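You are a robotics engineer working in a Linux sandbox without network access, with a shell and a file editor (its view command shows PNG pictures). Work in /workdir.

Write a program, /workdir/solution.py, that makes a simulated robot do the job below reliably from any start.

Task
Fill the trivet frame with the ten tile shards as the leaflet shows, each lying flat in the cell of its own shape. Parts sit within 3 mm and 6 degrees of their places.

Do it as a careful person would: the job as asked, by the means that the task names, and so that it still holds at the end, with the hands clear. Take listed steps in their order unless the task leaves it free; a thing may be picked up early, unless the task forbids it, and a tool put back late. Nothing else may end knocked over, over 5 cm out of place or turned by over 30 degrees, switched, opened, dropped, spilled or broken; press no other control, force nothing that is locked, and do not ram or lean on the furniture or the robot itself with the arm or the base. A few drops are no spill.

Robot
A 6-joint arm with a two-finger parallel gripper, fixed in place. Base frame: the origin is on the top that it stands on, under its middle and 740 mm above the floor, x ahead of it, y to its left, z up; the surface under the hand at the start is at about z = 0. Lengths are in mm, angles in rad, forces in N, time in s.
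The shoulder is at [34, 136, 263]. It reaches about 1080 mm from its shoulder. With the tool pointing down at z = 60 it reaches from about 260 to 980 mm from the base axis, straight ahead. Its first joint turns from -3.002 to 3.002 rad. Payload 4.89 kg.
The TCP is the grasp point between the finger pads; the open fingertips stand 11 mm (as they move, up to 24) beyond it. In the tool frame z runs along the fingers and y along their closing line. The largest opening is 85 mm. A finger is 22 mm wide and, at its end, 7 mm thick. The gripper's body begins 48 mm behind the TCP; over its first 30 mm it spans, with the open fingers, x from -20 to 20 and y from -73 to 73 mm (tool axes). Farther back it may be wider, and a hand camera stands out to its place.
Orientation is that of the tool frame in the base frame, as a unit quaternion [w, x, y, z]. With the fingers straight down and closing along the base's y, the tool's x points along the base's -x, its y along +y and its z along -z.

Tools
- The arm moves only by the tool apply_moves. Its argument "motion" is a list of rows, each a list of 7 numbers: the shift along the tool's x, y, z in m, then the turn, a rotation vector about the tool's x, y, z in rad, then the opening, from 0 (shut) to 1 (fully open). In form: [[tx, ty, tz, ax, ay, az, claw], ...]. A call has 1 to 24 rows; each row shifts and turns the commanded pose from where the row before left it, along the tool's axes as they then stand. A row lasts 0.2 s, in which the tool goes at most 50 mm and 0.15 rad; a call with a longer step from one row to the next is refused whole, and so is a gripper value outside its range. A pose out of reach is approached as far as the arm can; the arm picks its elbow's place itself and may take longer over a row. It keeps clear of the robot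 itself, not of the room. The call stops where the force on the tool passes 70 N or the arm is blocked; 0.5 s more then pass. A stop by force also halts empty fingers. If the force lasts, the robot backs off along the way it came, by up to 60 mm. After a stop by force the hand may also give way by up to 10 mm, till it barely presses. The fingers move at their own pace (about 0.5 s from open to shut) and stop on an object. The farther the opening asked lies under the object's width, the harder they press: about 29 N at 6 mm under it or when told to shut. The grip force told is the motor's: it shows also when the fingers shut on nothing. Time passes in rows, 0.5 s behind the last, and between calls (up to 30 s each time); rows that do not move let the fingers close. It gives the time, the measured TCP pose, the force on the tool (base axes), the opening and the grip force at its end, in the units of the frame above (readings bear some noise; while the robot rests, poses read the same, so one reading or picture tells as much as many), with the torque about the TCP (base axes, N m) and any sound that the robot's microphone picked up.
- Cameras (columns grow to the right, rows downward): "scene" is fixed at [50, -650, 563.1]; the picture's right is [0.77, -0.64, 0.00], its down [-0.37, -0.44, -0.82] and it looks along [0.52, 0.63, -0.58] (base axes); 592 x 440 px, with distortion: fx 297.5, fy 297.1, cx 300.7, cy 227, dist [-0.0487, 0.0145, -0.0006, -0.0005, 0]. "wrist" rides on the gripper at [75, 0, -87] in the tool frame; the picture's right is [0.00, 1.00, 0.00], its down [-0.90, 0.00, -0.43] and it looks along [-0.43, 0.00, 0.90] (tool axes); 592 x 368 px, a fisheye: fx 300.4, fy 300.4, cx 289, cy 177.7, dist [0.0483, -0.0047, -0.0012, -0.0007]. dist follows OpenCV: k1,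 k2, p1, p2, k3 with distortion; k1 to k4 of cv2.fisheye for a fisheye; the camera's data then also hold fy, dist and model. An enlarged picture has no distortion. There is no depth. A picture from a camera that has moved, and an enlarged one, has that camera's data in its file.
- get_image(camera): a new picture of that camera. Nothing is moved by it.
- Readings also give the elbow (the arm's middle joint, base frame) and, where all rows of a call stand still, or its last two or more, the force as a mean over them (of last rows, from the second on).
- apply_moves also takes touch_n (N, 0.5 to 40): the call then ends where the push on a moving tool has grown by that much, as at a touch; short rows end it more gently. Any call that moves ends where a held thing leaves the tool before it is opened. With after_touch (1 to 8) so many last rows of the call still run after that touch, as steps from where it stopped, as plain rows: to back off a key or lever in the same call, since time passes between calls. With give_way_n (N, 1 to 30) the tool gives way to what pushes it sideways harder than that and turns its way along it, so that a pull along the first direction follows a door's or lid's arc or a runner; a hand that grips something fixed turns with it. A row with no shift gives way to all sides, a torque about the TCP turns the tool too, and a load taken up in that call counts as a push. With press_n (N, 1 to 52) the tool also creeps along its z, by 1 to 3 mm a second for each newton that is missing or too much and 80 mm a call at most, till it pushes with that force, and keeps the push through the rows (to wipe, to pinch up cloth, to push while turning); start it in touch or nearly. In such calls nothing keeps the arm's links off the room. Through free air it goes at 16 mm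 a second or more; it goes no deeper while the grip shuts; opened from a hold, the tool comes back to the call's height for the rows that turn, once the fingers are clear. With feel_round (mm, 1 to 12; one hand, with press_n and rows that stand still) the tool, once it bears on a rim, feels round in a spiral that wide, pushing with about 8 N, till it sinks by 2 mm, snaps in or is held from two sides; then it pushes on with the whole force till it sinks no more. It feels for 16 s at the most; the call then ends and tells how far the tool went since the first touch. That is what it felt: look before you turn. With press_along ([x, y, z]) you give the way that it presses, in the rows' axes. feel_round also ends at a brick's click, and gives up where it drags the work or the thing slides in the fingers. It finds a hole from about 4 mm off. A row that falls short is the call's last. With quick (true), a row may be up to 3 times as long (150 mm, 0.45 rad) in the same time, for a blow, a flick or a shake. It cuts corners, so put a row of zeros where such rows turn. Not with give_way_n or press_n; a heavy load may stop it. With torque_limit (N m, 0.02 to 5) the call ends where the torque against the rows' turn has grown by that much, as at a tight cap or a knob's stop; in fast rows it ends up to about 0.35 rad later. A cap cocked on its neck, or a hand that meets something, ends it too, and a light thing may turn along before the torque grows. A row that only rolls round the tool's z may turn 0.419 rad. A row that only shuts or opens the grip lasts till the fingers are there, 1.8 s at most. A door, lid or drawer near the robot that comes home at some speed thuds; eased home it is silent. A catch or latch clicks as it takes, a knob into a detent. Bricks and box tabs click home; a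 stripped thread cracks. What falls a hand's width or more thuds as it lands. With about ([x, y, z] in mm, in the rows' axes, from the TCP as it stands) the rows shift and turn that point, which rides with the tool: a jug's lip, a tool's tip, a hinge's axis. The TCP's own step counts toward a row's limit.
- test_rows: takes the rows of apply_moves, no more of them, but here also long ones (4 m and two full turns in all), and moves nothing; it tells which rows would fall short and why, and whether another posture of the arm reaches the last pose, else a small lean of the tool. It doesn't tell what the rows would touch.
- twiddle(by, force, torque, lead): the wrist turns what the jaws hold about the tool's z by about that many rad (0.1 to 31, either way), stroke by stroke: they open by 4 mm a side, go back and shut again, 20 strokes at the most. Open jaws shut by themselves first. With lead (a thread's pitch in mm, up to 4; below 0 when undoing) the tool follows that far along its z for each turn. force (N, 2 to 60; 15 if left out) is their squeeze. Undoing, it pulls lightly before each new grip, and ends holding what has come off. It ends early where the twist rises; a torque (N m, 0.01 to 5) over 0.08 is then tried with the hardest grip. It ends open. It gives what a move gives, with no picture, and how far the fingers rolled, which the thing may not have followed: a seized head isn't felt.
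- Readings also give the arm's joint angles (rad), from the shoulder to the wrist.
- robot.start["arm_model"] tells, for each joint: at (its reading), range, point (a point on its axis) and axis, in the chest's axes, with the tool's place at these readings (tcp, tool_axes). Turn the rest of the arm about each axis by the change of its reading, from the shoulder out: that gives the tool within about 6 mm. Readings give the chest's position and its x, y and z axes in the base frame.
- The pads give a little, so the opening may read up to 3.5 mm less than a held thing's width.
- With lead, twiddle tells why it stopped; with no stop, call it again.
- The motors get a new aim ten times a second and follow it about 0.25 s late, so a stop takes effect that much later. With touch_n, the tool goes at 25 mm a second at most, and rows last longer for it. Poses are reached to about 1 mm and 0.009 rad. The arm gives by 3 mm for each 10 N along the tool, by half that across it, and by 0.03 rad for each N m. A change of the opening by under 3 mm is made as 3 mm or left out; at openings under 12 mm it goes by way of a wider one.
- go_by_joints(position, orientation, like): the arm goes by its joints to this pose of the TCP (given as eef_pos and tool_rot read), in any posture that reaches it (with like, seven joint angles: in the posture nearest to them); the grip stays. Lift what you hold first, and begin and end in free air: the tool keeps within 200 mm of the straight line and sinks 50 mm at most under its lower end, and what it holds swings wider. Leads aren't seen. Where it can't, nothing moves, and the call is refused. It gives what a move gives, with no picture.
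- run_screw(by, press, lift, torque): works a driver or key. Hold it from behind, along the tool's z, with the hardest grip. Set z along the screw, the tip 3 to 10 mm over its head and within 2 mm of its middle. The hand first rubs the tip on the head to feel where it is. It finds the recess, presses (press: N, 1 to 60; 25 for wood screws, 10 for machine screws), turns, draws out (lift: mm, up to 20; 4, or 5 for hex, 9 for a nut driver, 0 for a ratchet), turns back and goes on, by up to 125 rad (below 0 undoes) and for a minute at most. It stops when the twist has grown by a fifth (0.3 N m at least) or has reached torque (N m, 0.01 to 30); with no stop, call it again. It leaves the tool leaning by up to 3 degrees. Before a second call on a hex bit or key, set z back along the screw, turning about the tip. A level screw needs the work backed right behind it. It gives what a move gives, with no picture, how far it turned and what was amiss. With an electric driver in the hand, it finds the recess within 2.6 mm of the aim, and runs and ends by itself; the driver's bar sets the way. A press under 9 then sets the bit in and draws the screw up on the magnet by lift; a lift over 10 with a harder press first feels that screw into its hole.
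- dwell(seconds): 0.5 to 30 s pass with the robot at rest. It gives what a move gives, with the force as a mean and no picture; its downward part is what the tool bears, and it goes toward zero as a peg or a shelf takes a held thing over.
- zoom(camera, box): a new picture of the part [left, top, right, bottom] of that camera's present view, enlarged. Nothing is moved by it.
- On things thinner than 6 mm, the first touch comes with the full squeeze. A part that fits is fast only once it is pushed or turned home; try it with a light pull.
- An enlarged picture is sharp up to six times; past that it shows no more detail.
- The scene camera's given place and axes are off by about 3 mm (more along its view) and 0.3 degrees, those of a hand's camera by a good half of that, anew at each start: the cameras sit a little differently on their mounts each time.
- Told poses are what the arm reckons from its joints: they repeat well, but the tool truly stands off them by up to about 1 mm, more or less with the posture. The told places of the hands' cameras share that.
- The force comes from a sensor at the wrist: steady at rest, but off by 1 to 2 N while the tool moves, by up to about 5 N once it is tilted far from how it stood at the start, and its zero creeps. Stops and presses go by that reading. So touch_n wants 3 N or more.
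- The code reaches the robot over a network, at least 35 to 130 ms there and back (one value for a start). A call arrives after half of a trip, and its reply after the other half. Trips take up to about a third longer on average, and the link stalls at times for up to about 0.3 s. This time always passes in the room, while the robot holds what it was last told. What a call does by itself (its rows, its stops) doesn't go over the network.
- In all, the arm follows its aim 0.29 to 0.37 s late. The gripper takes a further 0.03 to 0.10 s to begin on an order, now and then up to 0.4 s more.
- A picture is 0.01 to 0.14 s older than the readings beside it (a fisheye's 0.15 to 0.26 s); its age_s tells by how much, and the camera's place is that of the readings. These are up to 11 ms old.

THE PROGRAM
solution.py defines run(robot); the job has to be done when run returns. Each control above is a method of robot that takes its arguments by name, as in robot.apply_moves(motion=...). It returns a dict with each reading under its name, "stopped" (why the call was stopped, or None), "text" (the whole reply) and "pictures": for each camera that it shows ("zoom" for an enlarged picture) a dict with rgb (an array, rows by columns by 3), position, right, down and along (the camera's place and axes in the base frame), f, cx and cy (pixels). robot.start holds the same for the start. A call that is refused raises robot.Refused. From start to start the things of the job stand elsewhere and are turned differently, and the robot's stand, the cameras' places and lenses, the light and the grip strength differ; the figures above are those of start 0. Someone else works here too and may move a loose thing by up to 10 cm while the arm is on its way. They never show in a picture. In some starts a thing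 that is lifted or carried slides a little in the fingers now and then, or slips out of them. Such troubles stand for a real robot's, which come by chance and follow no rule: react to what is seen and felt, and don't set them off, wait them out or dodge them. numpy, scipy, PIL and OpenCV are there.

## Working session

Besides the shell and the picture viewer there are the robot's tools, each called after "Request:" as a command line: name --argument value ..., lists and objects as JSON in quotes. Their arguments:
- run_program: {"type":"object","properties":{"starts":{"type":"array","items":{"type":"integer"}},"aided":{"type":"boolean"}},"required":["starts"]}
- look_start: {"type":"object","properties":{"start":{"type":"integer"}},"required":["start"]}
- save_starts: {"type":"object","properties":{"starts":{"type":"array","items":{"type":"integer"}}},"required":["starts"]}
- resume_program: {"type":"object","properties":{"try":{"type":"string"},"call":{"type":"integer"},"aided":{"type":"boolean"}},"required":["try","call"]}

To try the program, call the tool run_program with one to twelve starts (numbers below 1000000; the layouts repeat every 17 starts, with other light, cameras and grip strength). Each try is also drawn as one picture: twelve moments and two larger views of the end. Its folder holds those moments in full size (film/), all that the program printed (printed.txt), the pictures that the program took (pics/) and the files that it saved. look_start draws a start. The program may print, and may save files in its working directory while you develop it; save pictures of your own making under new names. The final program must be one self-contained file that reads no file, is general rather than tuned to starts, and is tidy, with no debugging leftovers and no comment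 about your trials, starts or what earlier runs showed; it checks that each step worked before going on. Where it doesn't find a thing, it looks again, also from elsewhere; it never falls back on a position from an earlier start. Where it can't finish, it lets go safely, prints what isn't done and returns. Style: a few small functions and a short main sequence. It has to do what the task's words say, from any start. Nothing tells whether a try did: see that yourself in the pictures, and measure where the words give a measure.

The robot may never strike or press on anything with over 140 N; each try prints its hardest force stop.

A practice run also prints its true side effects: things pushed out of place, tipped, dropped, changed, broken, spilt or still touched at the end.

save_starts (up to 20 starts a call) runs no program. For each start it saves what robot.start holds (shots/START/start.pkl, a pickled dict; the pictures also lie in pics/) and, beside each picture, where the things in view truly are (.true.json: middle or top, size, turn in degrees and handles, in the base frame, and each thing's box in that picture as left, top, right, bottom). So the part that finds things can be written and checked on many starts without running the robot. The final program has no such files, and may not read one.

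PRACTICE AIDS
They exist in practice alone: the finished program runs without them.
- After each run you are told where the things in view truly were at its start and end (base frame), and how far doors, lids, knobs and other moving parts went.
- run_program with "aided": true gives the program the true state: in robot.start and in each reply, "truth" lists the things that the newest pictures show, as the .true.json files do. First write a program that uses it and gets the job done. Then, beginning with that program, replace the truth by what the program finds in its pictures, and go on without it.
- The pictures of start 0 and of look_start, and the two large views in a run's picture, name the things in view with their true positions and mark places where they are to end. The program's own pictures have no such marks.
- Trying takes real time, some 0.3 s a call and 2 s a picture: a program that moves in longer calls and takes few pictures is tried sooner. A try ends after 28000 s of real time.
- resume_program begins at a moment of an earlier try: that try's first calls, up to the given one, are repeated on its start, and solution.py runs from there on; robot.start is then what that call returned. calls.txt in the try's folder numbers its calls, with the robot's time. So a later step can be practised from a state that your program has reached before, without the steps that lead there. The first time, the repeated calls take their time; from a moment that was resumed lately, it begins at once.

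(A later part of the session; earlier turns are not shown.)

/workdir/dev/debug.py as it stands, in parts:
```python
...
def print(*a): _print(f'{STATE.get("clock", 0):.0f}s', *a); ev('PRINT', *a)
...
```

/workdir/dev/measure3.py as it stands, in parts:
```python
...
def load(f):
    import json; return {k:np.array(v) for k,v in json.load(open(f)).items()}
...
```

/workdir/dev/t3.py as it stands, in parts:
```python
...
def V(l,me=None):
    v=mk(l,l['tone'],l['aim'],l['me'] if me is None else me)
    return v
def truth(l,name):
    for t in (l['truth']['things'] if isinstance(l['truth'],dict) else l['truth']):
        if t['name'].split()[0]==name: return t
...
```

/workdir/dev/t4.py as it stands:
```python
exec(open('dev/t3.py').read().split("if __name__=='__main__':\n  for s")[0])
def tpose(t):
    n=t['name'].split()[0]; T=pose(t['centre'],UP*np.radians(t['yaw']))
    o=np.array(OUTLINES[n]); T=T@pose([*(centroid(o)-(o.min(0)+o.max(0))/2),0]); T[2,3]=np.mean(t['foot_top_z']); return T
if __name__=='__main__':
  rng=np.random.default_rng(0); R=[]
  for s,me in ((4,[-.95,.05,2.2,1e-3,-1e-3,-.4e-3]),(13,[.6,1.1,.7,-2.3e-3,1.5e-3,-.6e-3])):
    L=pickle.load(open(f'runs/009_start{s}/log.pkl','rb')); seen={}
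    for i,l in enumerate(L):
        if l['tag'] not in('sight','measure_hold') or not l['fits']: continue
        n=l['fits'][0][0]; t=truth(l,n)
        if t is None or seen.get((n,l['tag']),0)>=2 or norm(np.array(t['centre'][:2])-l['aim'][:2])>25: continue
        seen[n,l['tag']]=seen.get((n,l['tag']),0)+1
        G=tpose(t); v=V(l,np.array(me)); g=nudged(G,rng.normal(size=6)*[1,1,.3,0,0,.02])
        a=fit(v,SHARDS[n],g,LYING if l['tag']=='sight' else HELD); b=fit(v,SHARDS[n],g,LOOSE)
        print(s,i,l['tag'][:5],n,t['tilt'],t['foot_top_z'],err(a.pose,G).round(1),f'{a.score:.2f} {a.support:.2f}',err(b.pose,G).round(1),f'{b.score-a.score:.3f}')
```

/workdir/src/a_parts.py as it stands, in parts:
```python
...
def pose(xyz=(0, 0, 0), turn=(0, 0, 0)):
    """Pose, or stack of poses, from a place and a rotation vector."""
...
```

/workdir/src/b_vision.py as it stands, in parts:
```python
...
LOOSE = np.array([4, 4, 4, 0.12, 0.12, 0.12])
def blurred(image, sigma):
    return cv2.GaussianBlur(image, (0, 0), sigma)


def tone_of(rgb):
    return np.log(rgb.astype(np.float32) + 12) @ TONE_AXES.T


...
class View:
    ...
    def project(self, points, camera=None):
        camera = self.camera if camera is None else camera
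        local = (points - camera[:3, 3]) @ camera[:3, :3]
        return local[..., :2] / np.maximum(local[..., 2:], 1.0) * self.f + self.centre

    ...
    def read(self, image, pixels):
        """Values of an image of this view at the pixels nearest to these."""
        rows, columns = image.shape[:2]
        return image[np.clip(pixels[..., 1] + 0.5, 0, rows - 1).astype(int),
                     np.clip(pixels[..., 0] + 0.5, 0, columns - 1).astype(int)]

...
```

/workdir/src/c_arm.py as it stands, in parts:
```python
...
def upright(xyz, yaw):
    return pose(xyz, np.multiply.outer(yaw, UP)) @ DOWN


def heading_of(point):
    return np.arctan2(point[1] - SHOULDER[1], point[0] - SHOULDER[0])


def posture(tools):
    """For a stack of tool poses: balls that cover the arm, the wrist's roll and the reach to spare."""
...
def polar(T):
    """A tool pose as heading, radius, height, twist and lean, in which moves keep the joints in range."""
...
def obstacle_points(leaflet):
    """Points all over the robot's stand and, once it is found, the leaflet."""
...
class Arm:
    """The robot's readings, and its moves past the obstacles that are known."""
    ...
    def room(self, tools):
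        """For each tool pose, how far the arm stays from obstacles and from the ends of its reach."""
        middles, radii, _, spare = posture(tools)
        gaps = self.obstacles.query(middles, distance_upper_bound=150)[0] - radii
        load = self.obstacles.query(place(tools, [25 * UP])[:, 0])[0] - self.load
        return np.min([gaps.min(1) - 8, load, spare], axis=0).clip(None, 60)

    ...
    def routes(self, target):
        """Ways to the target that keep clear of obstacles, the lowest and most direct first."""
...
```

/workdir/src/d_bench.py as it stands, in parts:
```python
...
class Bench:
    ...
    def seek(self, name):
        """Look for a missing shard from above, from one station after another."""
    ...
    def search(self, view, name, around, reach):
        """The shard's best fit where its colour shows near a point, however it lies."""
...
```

View /workdir/view/b.png

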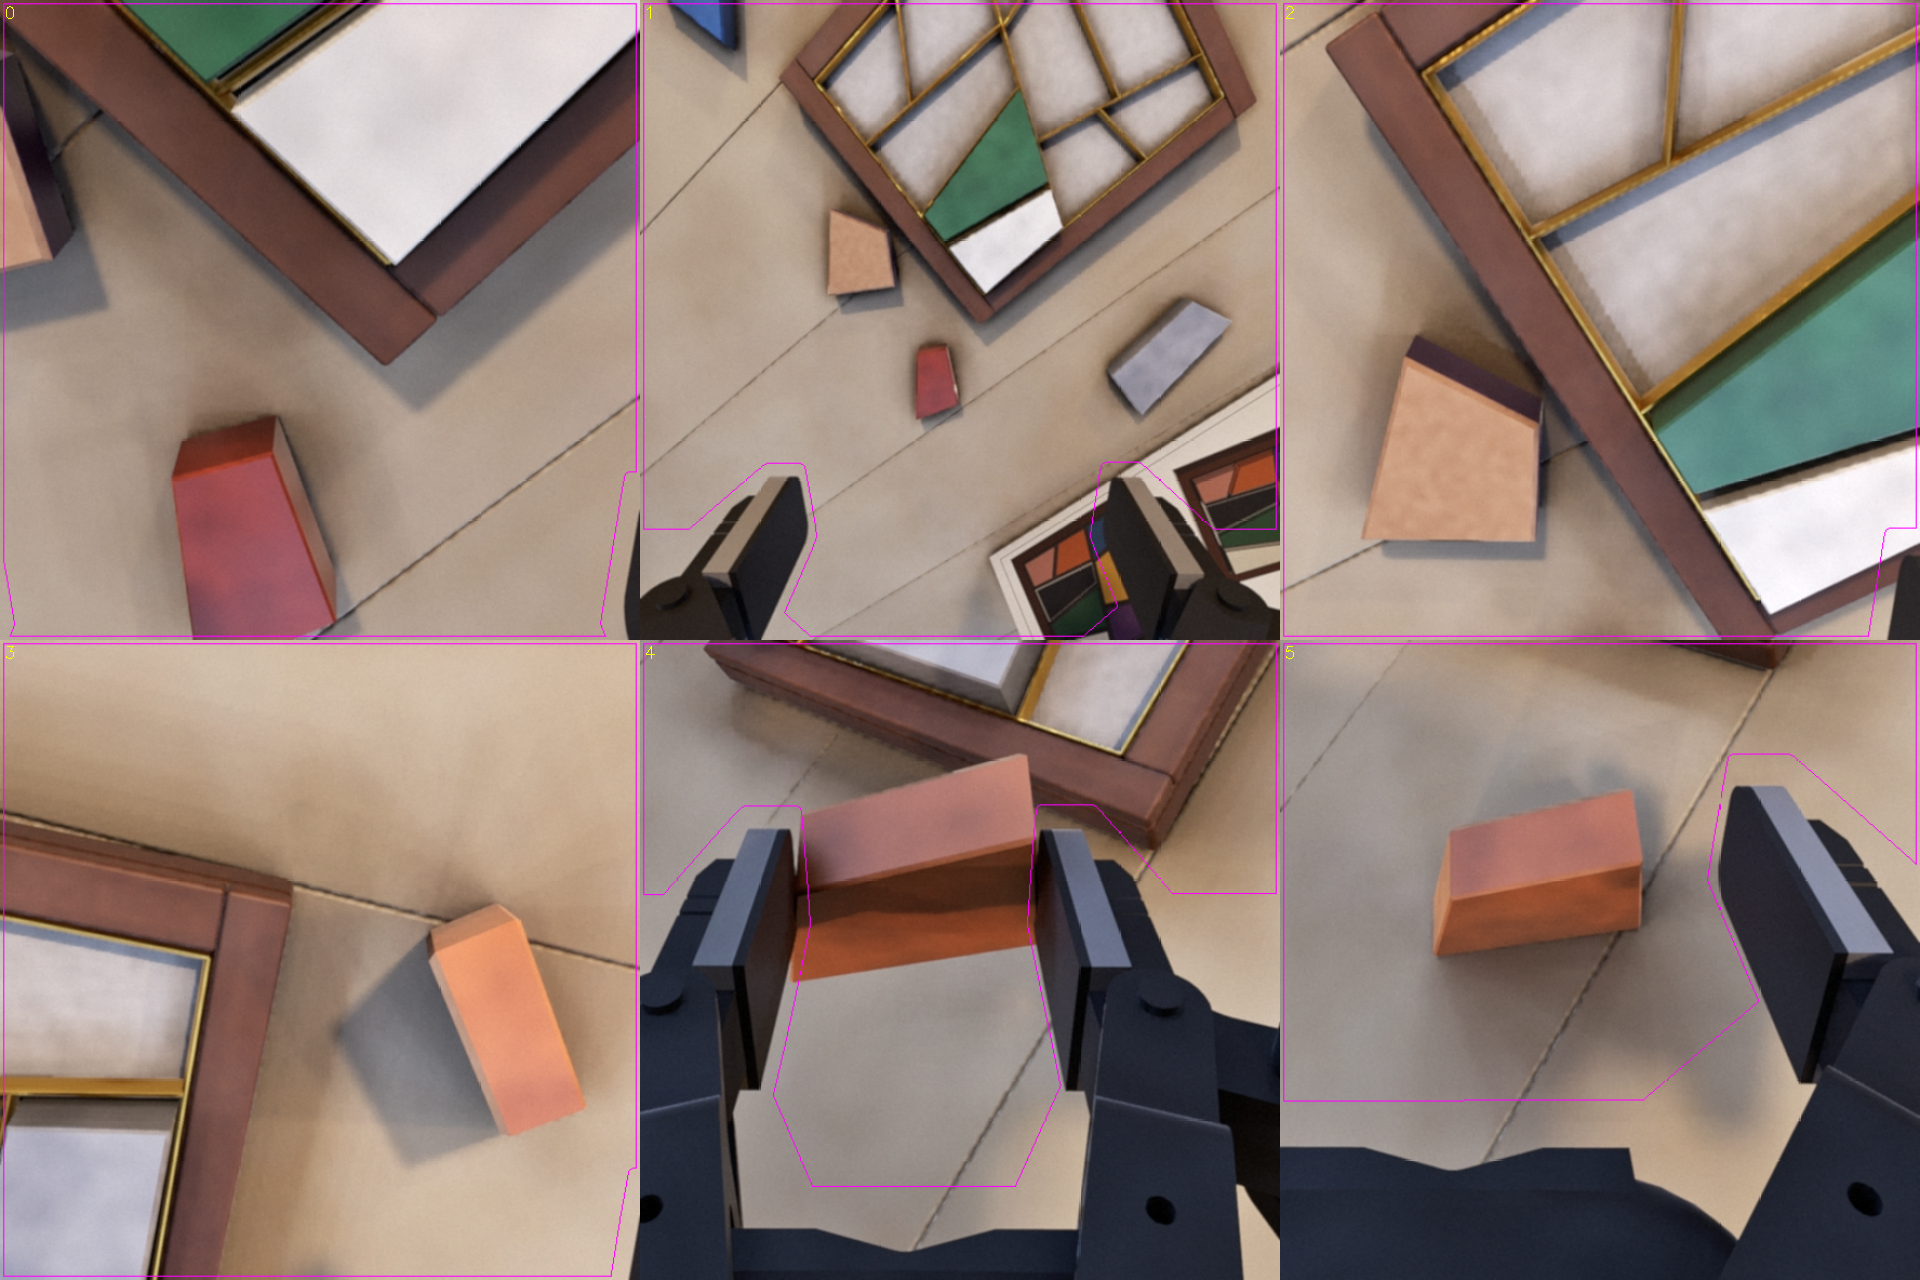

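View /workdir/view/a.png

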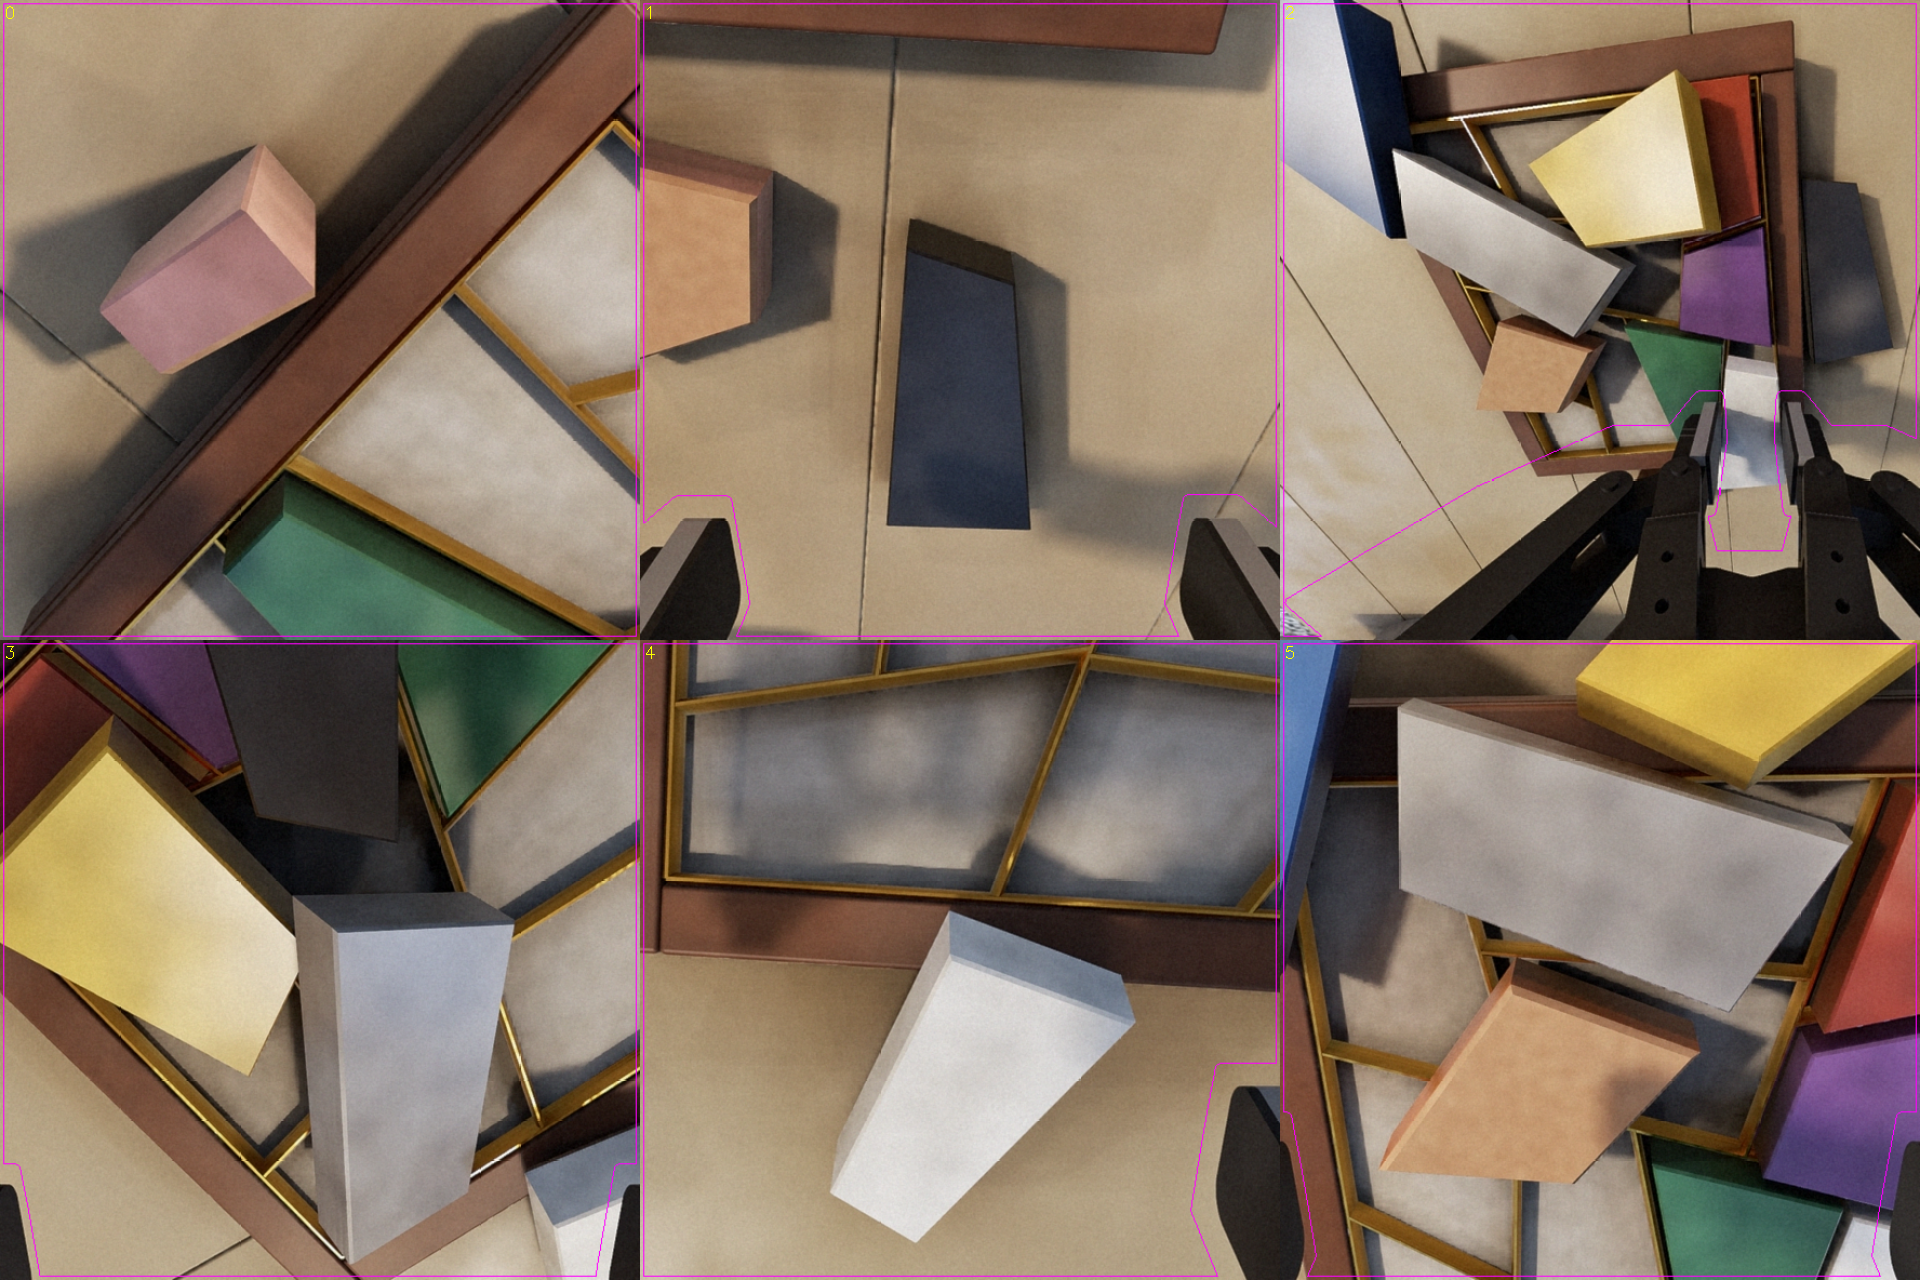

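```bash
cd /workdir; python3 - <<'E'
import re,glob,numpy as np,collections
D=collections.defaultdict(list)
for f in sorted(glob.glob('runs/01[012]*/events.txt')):
    for l in open(f):
        m=re.search(r'#(\d+) (\w+) (\w+) \[\s*(\S+)\s+(\S+)\s+(\S+?)\s*\].*near (\S+) far (\S+) sup (\S+) (LOOSE)? ?(?:T(\d+)\[(-?\d+), (-?\d+)\])?',l)
        if not m or m[11] is None: continue
        tag,name,z,near,far,sup,loose,tilt,z0,z1=m[2],m[3],float(m[6]),float(m[7]),float(m[8]),float(m[9]),m[10],int(m[11]),int(m[12]),int(m[13])
        if tag not in('sight','inspect'): continue
        kind='seat' if abs(z-24.5)<1.5 and not loose else 'lying' if abs(z-8.5)<.2 and not loose else 'loose' if loose else 'other'
        true='seat' if tilt<=1 and abs(z0-16)<=1 else 'lying' if tilt<=1 and z0<=1 else 'other'
        D[tag,kind,true].append((far if loose else near,sup,far-near,name,f[5:17],m[1],tilt,z0))
for k,v in sorted(D.items()):
    s=np.array([x[:3] for x in v]); print(k,len(v),'score',np.percentile(s[:,0],[0,2,10,50]).round(2),'sup',np.percentile(s[:,1],[0,2,10,50]).round(2),'d',np.percentile(s[:,2],[0,50,98,100]).round(2))
for k in (('sight','seat','other'),('inspect','seat','other'),('sight','lying','other')): print(k,[tuple(round(y,2) if isinstance(y,float) else y for y in x) for x in D[k] if x[0]>.35][:14])
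for k in (('sight','seat','seat'),('inspect','seat','seat')): print(k,[tuple(round(y,2) if isinstance(y,float) else y for y in x) for x in sorted(D[k])[:6]])
E
```

```text
('inspect', 'loose', 'other') 2 score [0.35 0.35 0.35 0.36] sup [0.75 0.75 0.75 0.77] d [0.05 0.05 0.06 0.06]
('inspect', 'seat', 'other') 1 score [0.35 0.35 0.35 0.35] sup [0.71 0.71 0.71 0.71] d [0.04 0.04 0.04 0.04]
('inspect', 'seat', 'seat') 55 score [0.35 0.41 0.52 0.57] sup [0.59 0.71 0.84 0.91] d [0.   0.02 0.04 0.04]
('sight', 'loose', 'lying') 1 score [0.25 0.25 0.25 0.25] sup [0.45 0.45 0.45 0.45] d [0.07 0.07 0.07 0.07]
('sight', 'loose', 'other') 490 score [0.25 0.4  0.5  0.55] sup [0.43 0.8  0.89 0.96] d [0.07 0.31 0.39 0.42]
('sight', 'loose', 'seat') 8 score [0.41 0.43 0.49 0.57] sup [0.85 0.87 0.93 0.98] d [0.06 0.07 0.13 0.14]
('sight', 'lying', 'lying') 102 score [0.18 0.19 0.51 0.59] sup [0.29 0.37 0.8  0.98] d [-0.28  0.01  0.06  0.06]
('sight', 'lying', 'other') 37 score [0.14 0.17 0.2  0.28] sup [0.25 0.25 0.35 0.47] d [-0.04  0.01  0.06  0.07]
('sight', 'lying', 'seat') 1 score [0.32 0.32 0.32 0.32] sup [0.62 0.62 0.62 0.62] d [-0.06 -0.06 -0.06 -0.06]
('sight', 'other', 'other') 50 score [0.16 0.17 0.18 0.32] sup [0.24 0.29 0.33 0.55] d [-0.11  0.02  0.07  0.07]
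('sight', 'seat', 'other') 3 score [0.24 0.24 0.24 0.24] sup [0.48 0.48 0.5  0.57] d [0.01 0.02 0.05 0.05]
('sight', 'seat', 'seat') 34 score [0.24 0.28 0.42 0.53] sup [0.41 0.5  0.78 0.98] d [-0.06  0.03  0.05  0.06]
('sight', 'seat', 'other') []
('inspect', 'seat', 'other') []
('sight', 'lying', 'other') [(0.39, 0.71, 0.06, 'green', '012_start109', '17', 10, 15), (0.44, 0.94, 0.01, 'pink', '012_start207', '858', 180, 0), (0.4, 0.82, 0.01, 'pink', '012_start207', '859', 180, 0), (0.43, 0.96, 0.01, 'pink', '012_start207', '860', 180, 0), (0.5, 0.98, 0.02, 'pink', '012_start207', '874', 180, 0), (0.5, 0.96, 0.01, 'pink', '012_start207', '875', 180, 0), (0.5, 0.96, 0.01, 'pink', '012_start207', '876', 180, 0), (0.46, 0.73, 0.0, 'orange', '012_start207', '900', 180, 22), (0.42, 0.69, 0.06, 'orange', '012_start207', '919', 180, 22)]
('sight', 'seat', 'seat') [(0.24, 0.41, 0.02, 'red', '012_start207', '619', 0, 16), (0.3, 0.55, 0.03, 'red', '012_start207', '614', 0, 16), (0.32, 0.69, 0.06, 'red', '012_start207', '625', 0, 16), (0.41, 0.83, 0.0, 'red', '012_start207', '624', 0, 16), (0.46, 0.99, 0.03, 'pink', '012_start321', '173', 0, 16), (0.47, 0.98, 0.05, 'yellow', '012_start321', '149', 0, 16)]
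('inspect', 'seat', 'seat') [(0.35, 0.59, 0.0, 'purple', '012_start207', '589', 0, 16), (0.4, 0.7, 0.0, 'red', '012_start207', '589', 0, 16), (0.51, 0.87, 0.04, 'red', '012_start109', '357', 0, 16), (0.52, 0.86, 0.04, 'pink', '012_start109', '357', 0, 16), (0.52, 0.92, 0.03, 'black', '012_start109', '357', 0, 16), (0.52, 0.94, 0.03, 'black', '012_start109', '303', 0, 16)]
```

```bash
cd /workdir && grep -c search runs/01[01]*/events.txt; for s in 102 109; do echo == $s; grep -E "FAULT|drag|yellow|STOP|FORCE" runs/012_start$s/events.txt | awk '/FAULT yellow/{p=1} p' | cut -c1-190 | head -22; done
```

```text
runs/010_start13/events.txt:0
runs/010_start4/events.txt:0
runs/011_start1/events.txt:7
runs/011_start12/events.txt:0
runs/011_start14/events.txt:2
runs/011_start16/events.txt:0
runs/011_start5/events.txt:0
runs/011_start6/events.txt:0
== 102
  406 FAULT yellow [ 3.  -3.2  0.   0.   0.  -1.1]
  406   #74 measure_hold yellow [ 608.  -104.5   52. ] yaw -41.7 tilt 0.4 d [-0.3 -0.3  0.4] [-0.1  0.1 -0.2] near 0.66 far 0.67 sup 1.00  T1[42, 61]
  416   #75 sight yellow [ 610.  -105.7   29.7] yaw -42.1 tilt 13.4 d [ 1.8 -2.1  5.2] [-9.4 -9.6 -0.7] near 0.36 far 0.54 sup 1.00 LOOSE T12[14, 42]
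  430   #75 sight yellow [ 610.5 -105.    28.6] yaw -41.4 tilt 12.0 d [ 0.5  0.7 -1.1] [0.2 1.9 0.4] near 0.28 far 0.52 sup 0.90 LOOSE T12[14, 42]
  430 drag yellow [ 609.7 -106.1  119. ] 85.3
  444   #80 sight yellow [ 610.  -105.    28.7] yaw -41.9 tilt 9.5 d [ 1.8 -1.4  4.3] [-7.5 -5.9 -0.5] near 0.43 far 0.55 sup 0.94 LOOSE T12[14, 42]
  457   #80 sight yellow [ 610.1 -104.7   28.7] yaw -41.8 tilt 11.9 d [ 0.1  0.3 -0. ] [-1.9 -1.4  0. ] near 0.30 far 0.51 sup 0.92 LOOSE T12[14, 42]
  457 drag yellow [ 609.9 -104.8  117.9] 85.3
  471   #85 sight yellow [ 609.9 -105.3   29.6] yaw -42.9 tilt 11.1 d [ 1.7 -1.7  5.2] [-8.5 -7.2 -1.5] near 0.38 far 0.56 sup 0.90 LOOSE T10[15, 41]
  484   #85 sight yellow [ 609.6 -104.2   28. ] yaw -42.9 tilt 10.0 d [-0.3  1.1 -1.7] [0.7 0.9 0.1] near 0.30 far 0.51 sup 0.89 LOOSE T10[15, 41]
  484 drag yellow [ 609.3 -105.1  118.8] 85.3
  497   #90 sight yellow [ 609.6 -104.2   28.4] yaw -42.9 tilt 8.1 d [ 1.4 -0.6  3.9] [-6.5 -4.7 -1.4] near 0.42 far 0.55 sup 0.94 LOOSE T10[15, 41]
  510   #90 sight yellow [ 609.6 -104.2   28.1] yaw -42.8 tilt 8.9 d [-0.1 -0.  -0.2] [-0.6 -0.6  0.1] near 0.32 far 0.50 sup 0.93 LOOSE T10[15, 41]
  510 drag yellow [ 609.5 -104.2  117.8] 85.3
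  524   #95 sight yellow [ 609.4 -105.    29.2] yaw -42.6 tilt 10.1 d [ 1.2 -1.4  4.7] [-7.6 -6.6 -1.2] near 0.40 far 0.57 sup 0.96 LOOSE T9[15, 40]
  538   #95 sight yellow [ 609.3 -104.1   27.7] yaw -42.8 tilt 9.4 d [-0.1  0.9 -1.5] [ 0.3  0.6 -0.2] near 0.32 far 0.50 sup 0.89 LOOSE T9[15, 40]
  538 drag yellow [ 609.5 -104.8  118.7] 85.3
  551   #100 sight yellow [ 609.4 -104.2   28.3] yaw -42.3 tilt 9.4 d [ 1.2 -0.6  3.8] [-7.7 -5.4 -0.9] near 0.41 far 0.54 sup 0.90 LOOSE T9[15, 40]
  564   #100 sight yellow [ 609.4 -104.2   27.9] yaw -42.4 tilt 9.4 d [-0.1 -0.1 -0.4] [-0.1  0.1 -0.1] near 0.32 far 0.51 sup 0.92 LOOSE T9[15, 40]
  709 FAULT grey [ 4.5  3.6  0.   0.   0.  -2.5]
  749 FAULT pink [-2.8 -4.2  0.   0.   0.  -1.1]
  774 drag pink [ 629.6 -201.9  118.2] 85.3
== 109
  885 FAULT yellow [ 4.5 -3.8  0.   0.   0.  -0.2]
  885   #214 measure_hold yellow [ 648.9 -205.1   51.5] yaw -76.1 tilt 0.3 d [-0.4 -0.2  0.2] [-0.  -0.1 -0.2] near 0.68 far 0.69 sup 1.00  T1[41, 60]
  893   #215 sight yellow [ 652.4 -209.1   33.4] yaw -75.5 tilt 3.0 d [ 3.7 -3.8  8.9] [-2.6 -1.5  0.6] near 0.33 far 0.57 sup 1.00 LOOSE T3[20, 41]
  908   #215 sight yellow [ 653.1 -208.6   31.7] yaw -75.4 tilt 4.2 d [ 0.7  0.5 -1.7] [ 0.5 -2.1  0.2] near 0.24 far 0.48 sup 0.87 LOOSE T3[20, 41]
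  908 drag yellow [ 652.7 -209.   123. ] 85.2
  921   #220 sight yellow [ 652.9 -207.9   32.1] yaw -77.2 tilt 8.0 d [ 4.1 -2.6  7.6] [-6.6 -4.4 -0.9] near 0.35 far 0.53 sup 0.94 LOOSE T9[17, 45]
  934   #220 sight yellow [ 652.6 -207.8   31.3] yaw -77.1 tilt 8.4 d [-0.2  0.  -0.8] [-0.4 -0.1  0. ] near 0.27 far 0.49 sup 0.85 LOOSE T9[17, 45]
  934 drag yellow [ 652.7 -207.8  121.1] 84.7
  947   #225 sight yellow [ 651.6 -206.7   29.2] yaw -78.6 tilt 10.4 d [ 2.8 -1.4  4.7] [10.1 -2.3 -2.9] near 0.39 far 0.54 sup 0.94 LOOSE T6[16, 40]
  960   #225 sight yellow [ 651.8 -206.3   29. ] yaw -80.2 tilt 4.8 d [ 0.2  0.4 -0.2] [-10.   -2.   -1.7] near 0.27 far 0.48 sup 0.89 LOOSE T6[16, 40]
  960 drag yellow [ 651.5 -206.9  118.8] 85.2
  973   #230 sight yellow [ 651.9 -206.3   29.5] yaw -80.6 tilt 4.7 d [ 3.1 -1.   5. ] [ 0.3 -4.7 -4.5] near 0.37 far 0.58 sup 0.96 LOOSE T6[16, 40]
  985   #230 sight yellow [ 651.6 -206.2   28.8] yaw -80.6 tilt 4.5 d [-0.2  0.1 -0.8] [-0.6  0.3 -0.1] near 0.28 far 0.50 sup 0.90 LOOSE T6[16, 40]
  985 drag yellow [ 652.5 -206.3  119.5] 85.2
  998   #235 sight yellow [ 651.3 -206.6   29.2] yaw -78.9 tilt 11.0 d [ 2.5 -1.4  4.7] [10.5 -3.  -3.3] near 0.37 far 0.54 sup 0.92 LOOSE T6[16, 40]
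 1010   #235 sight yellow [ 651.7 -206.1   28.7] yaw -80.4 tilt 5.0 d [ 0.4  0.6 -0.5] [-10.5  -1.6  -1.5] near 0.28 far 0.49 sup 0.87 LOOSE T6[16, 40]
 1010 drag yellow [ 651.4 -206.8  118.9] 85.2
 1023   #240 sight yellow [ 652.  -206.1   29.4] yaw -80.6 tilt 4.6 d [ 3.3 -0.9  4.9] [ 0.  -4.7 -4.6] near 0.37 far 0.58 sup 0.94 LOOSE T6[16, 40]
 1036   #240 sight yellow [ 651.7 -206.2   28.8] yaw -80.6 tilt 4.6 d [-0.3 -0.  -0.6] [-0.3  0.1  0.1] near 0.27 far 0.50 sup 0.86 LOOSE T6[16, 40]
 1055 FAULT grey [-4.7  0.1  0.   0.   0.   1.2]
 1076 drag grey [ 637.6 -166.8  119.8] 85.2
 1107 FAULT pink [3.5 3.3 0.  0.  0.  0.4]
```

```bash
cd /workdir && cat dev/t3.py dev/show.py | head -50; python3 - <<'E'
import pickle
L=pickle.load(open('/workdir/runs/012_start109/log.pkl','rb'))
t=L[100]['truth']; print(type(t)); t=t['things'] if isinstance(t,dict) else t
print(t[0]); print(t[1])
E
```

```text
exec(open('dev/t1.py').read().split("if __name__")[0]); exec(open('dev/show.py').read())
def V(l,me=None):
    v=mk(l,l['tone'],l['aim'],l['me'] if me is None else me)
    return v
def truth(l,name):
    for t in (l['truth']['things'] if isinstance(l['truth'],dict) else l['truth']):
        if t['name'].split()[0]==name: return t
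if __name__=='__main__':
  for s in (4,13):
    L=pickle.load(open(f'runs/009_start{s}/log.pkl','rb'))
    C=[l for l in L if l['tag']=='circle']
    print(s,len(L),len(C),truth(C[0],'trivet'))
    for k in range(0,min(len(C),12),4):
        vs=[V(l,np.zeros(6)) for l in C[k:k+4]]
        f0=Fit(*C[0]['fits'][0][3]); 
        T0=pose([*f0.pose[:2,3],11],UP*np.radians(yaw(f0.pose)))
        me,f=calibrate(vs,T0)
        print(k,f0.pose[:3,3],'->',f.pose[:3,3],np.degrees(turn_of(f.pose)),me*[1,1,1,1e3,1e3,1e3],f.score,f.support)
def overlay(v,pr,T,pad=12):
    u=v.project(place(T,pr.corners)); lo=np.maximum(u.min(0)-pad,0).astype(int); hi=np.minimum(u.max(0)+pad,592).astype(int)
    c=(lo+hi)//2; h=int((hi-lo).max()/2); lo=c-h
    k=900/(2*h); M=np.array([[k,0,-lo[0]*k],[0,k,-lo[1]*k]])
    im=cv2.warpAffine(np.uint8(255*(v.rgb[:,:,::-1]/255)**.7),M,(900,900),flags=cv2.INTER_CUBIC)
    px,_,w=marks_in(v,pr,T[None])
    for p,a,b,f in zip(px[0],w[0]==1,w[0],v.read(v.free,px[0])):
        if b>0 and f: cv2.circle(im,tuple(np.int32((p-lo)*k*16)),28,(0,255,0) if a>.25 else (0,0,255),-1,cv2.LINE_AA,4)
    return im
def err(T,G): return np.r_[(T-G)[:3,3],np.degrees(turn_of(T@inv(G)))]
<class 'list'>
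{'name': 'trivet frame', 'centre': [654.0, -226.0, 11.0], 'size': [192.0, 172.0, 22.0], 'yaw': -76.0, 'tilt': 0, 'foot_top_z': [0.0, 22.0]}
{'name': 'red tile shard', 'centre': [694.0, -158.0, 27.0], 'size': [49.0, 33.0, 17.0], 'yaw': -75.0, 'tilt': 21, 'foot_top_z': [11.0, 43.0]}
```

```bash
cd /workdir
git status 2>/dev/null | head -3; cp -r src dev/src_012; cat dev/t1.py | head -24; sed -n 266,276p runs/012_start207/events.txt | cut -c1-170; grep -n "test_rows" runs/012_start207/calls.txt | awk -F'[ :]+' '1' | sed -n 1,2p | cut -c1-300
cat > dev/t11.py <<'E'
exec(open('dev/t4.py').read().split("if __name__=='__main__':\n  rng")[0])
np.set_printoptions(precision=2,suppress=True)
for s,n in ((321,'purple'),(207,'pink'),(207,'orange')):
    L=pickle.load(open(f'runs/012_start{s}/log.pkl','rb')); R=[]
    for l in L:
        t=l['truth'] and truth(l,n)
        if not t or t['tilt']<175: continue
        v=V(l); p=v.project(np.array([[*t['centre'][:2],t['foot_top_z'][1]]]))
        if not v.read(v.free,p)[0] or v.scale<1: continue
        R.append(v.read(tone_of(blurred(v.rgb,3)),p)[0]-v.table_tone)
    R=np.array(R); print(s,n,len(R)); print(np.percentile(R,[10,30,50,70,90],axis=0))
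E
python3 dev/t11.py
```

```text
import sys,time,glob,pickle,json
exec(open('src/a_parts.py').read()+open('src/b_vision.py').read())
sys.path.insert(0,'dev'); from sheet import sheet
np.set_printoptions(precision=2,suppress=True,linewidth=170)
def things(s):
    T={}
    for f in glob.glob(f'shots/{s%17}/pics/*.true.json')+glob.glob(f'shots/{s%17+17}/pics/*.true.json'):
        for t in json.load(open(f))['things']: T[t['name'].split()[0]]=t
    return T
def mk(l,tone=None,aim=None,me=np.zeros(6)):
    T=np.eye(4); T[:3,:3]=l['R']; T[:3,3]=l['p']; p=l['pic']
    if aim is None: aim=p['position']-p['along']*p['position'][2]/p['along'][2]
    return View(p,T,l['opening'],me,tone,aim)
def draw(v,items=()):
    im=v.rgb[:,:,::-1].astype(np.uint8).copy(); cv2.drawContours(im,cv2.findContours(v.free,1,1)[0],-1,(255,0,255),1)
    for pr,T in items:
        for a,b in zip(pr.corners[:4],np.roll(pr.corners[:4],1,0)):
            u=np.int32(v.project(place(T,[a,b]))*16); cv2.line(im,tuple(u[0]),tuple(u[1]),(0,255,0),1,cv2.LINE_AA,4)
    return im
def yaw(T): return np.degrees(np.arctan2(T[1,0],T[0,0]))
if __name__=='__main__':
  ims=[draw(mk(l)) for l in pickle.load(open('runs/004_start2/log.pkl','rb')) if l['tag']=='fingers'][:5:2]
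  for f in sorted(glob.glob('runs/006_*/log.pkl')):
    s=int(f.split('start')[1].split('/')[0]); L=pickle.load(open(f,'rb'))[1:]; T=things(s); t0=time.time()
 1469   #360 search grey [ 356.4 -355.    18.4] yaw -124.4 tilt 90.0 d [ 5.3 -4.7  0. ] [-0.  -0.  10.6] near 0.45 far 0.44 sup 0.76  T30[11, 59]
 1469   #360 search grey [ 360.2 -326.3   37.6] yaw -7.1 tilt 95.1 d [-4.5 -0.9  1.7] [ -5.1   0.5 -11.1] near 0.39 far 0.51 sup 0.90 LOOSE T30[11, 59]
 1478 PRINT grey shard: it is not where it was last seen
 1478 recover [ 359.7 -326.5  137.7] 84.8
 1494 PRINT grey shard: there is no free way
 1494 recover [ 415.2 -260.8  479.8] 84.8
 1496 PRINT grey shard: there is no free way
 1496 recover [ 415.2 -260.7  479.8] 84.8
 1498 PRINT grey shard: there is no free way
 1498 recover [ 415.2 -260.7  479.8] 84.8
 1504   #366 sight pink [ 198.9 -383.7    8.5] yaw 32.7 tilt 0.0 d [0.2 0.4 0. ] [-0.   0.  -1.6] near 0.59 far 0.61 sup 1.00  T0[0, 17]
3:3 3.3 s test_rows
6:6 8.2 s test_rows
321 purple 37
[[-0.22  0.13  0.14]
 [-0.18  0.14  0.14]
 [-0.15  0.14  0.15]
 [-0.12  0.15  0.15]
 [-0.09  0.15  0.16]]
207 pink 76
[[-0.18  0.14  0.16]
 [-0.14  0.15  0.17]
 [-0.12  0.16  0.18]
 [-0.09  0.16  0.18]
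 [-0.05  0.17  0.2 ]]
207 orange 92
[[-0.18  0.12  0.14]
 [-0.07  0.12  0.15]
 [-0.05  0.13  0.15]
 [-0.03  0.13  0.16]
 [ 0.    0.18  0.23]]
```

```bash
cd /workdir && cat > dev/t12.py <<'E'
exec(open('dev/t4.py').read().split("if __name__=='__main__':\n  rng")[0]); exec(open('src/c_arm.py').read())
L=pickle.load(open('runs/012_start207/log.pkl','rb'))
for i in range(358,367): print(i,L[i]['tag'],L[i]['p'],L[i]['clock'])
l=L[365]; a=Arm.__new__(Arm); a.obstacles=obstacle_points(l['leaflet']); a.load=0
T=np.eye(4); T[:3,:3]=l['R']; T[:3,3]=l['p']; a.aim=a.tool=T
print(polar(T),a.room(T[None]), l['leaflet'][:3,3])
h=heading_of(T[:3,3])
for tw in (2.1,.5,-1.05,-2.6):
    G=upright(T[:3,3],h+tw)@pose(turn=[0,.44,0]); print(tw,polar(G),a.room(G[None]),posture(G[None])[2:],len(list(itertools.islice(a.routes(G),12))))
E
python3 dev/t12.py; grep -n -A8 " 149[0-9]\.[0-9] s" runs/012_start207/calls.txt | head -30 | cut -c1-200
```

```text
358 measure_hold [ 359.6 -110.7   79.3] 1452.8
359 sight [ 460.  -237.5  108.6] 1466.5
360 sight [ 460.3 -237.7  220.3] 1468.8
361 sight [ 359.7 -326.5  137.7] 1478.4
362 overlook [ 414.9 -260.   480.1] 1483.1
363 overlook [ 415.1 -260.8  479.9] 1486.9
364 overlook [ 415.4 -260.9  480. ] 1490.3
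365 overlook [ 415.2 -260.8  479.8] 1493.8
366 sight [ 204.1 -377.9   79.7] 1504.4
[ -0.63 440.66 479.8   -2.6    0.23  -0.38] [60.] [ 451.69 -626.21    0.  ]
2.1 [ -0.63 440.66 479.8    2.1   -0.38  -0.22] [60.] (array([-2.27]), array([61.36])) 12
0.5 [ -0.63 440.66 479.8    0.5   -0.21   0.39] [60.] (array([-0.61]), array([173.53])) 12
-1.05 [ -0.63 440.66 479.8   -1.05   0.38   0.22] [60.] (array([0.55]), array([194.67])) 12
-2.6 [ -0.63 440.66 479.8   -2.6    0.23  -0.38] [60.] (array([2.11]), array([77.23])) 12
1197:1197 1490.3 s apply_moves
1198:1198 1490.4 s zoom
1199:1199 1490.5 s test_rows
1200:1200 1493.8 s apply_moves
1201:1201 1493.8 s zoom
1202:1202 1495.4 s apply_moves
1203:1203 1496.3 s apply_moves
1204:1204 1497.6 s apply_moves
1205:1205 1498.5 s apply_moves
1206:1206 1499.8 s apply_moves
1207-1207 1500.7 s apply_moves
1208-1208 1501.1 s test_rows
1209-1209 1504.4 s apply_moves
1210-1210 1504.5 s zoom
1211-1211 1505.3 s test_rows
1212-1212 1506.5 s apply_moves
1213-1213 1508.2 s apply_moves
1214-1214 1509.2 s apply_moves
```

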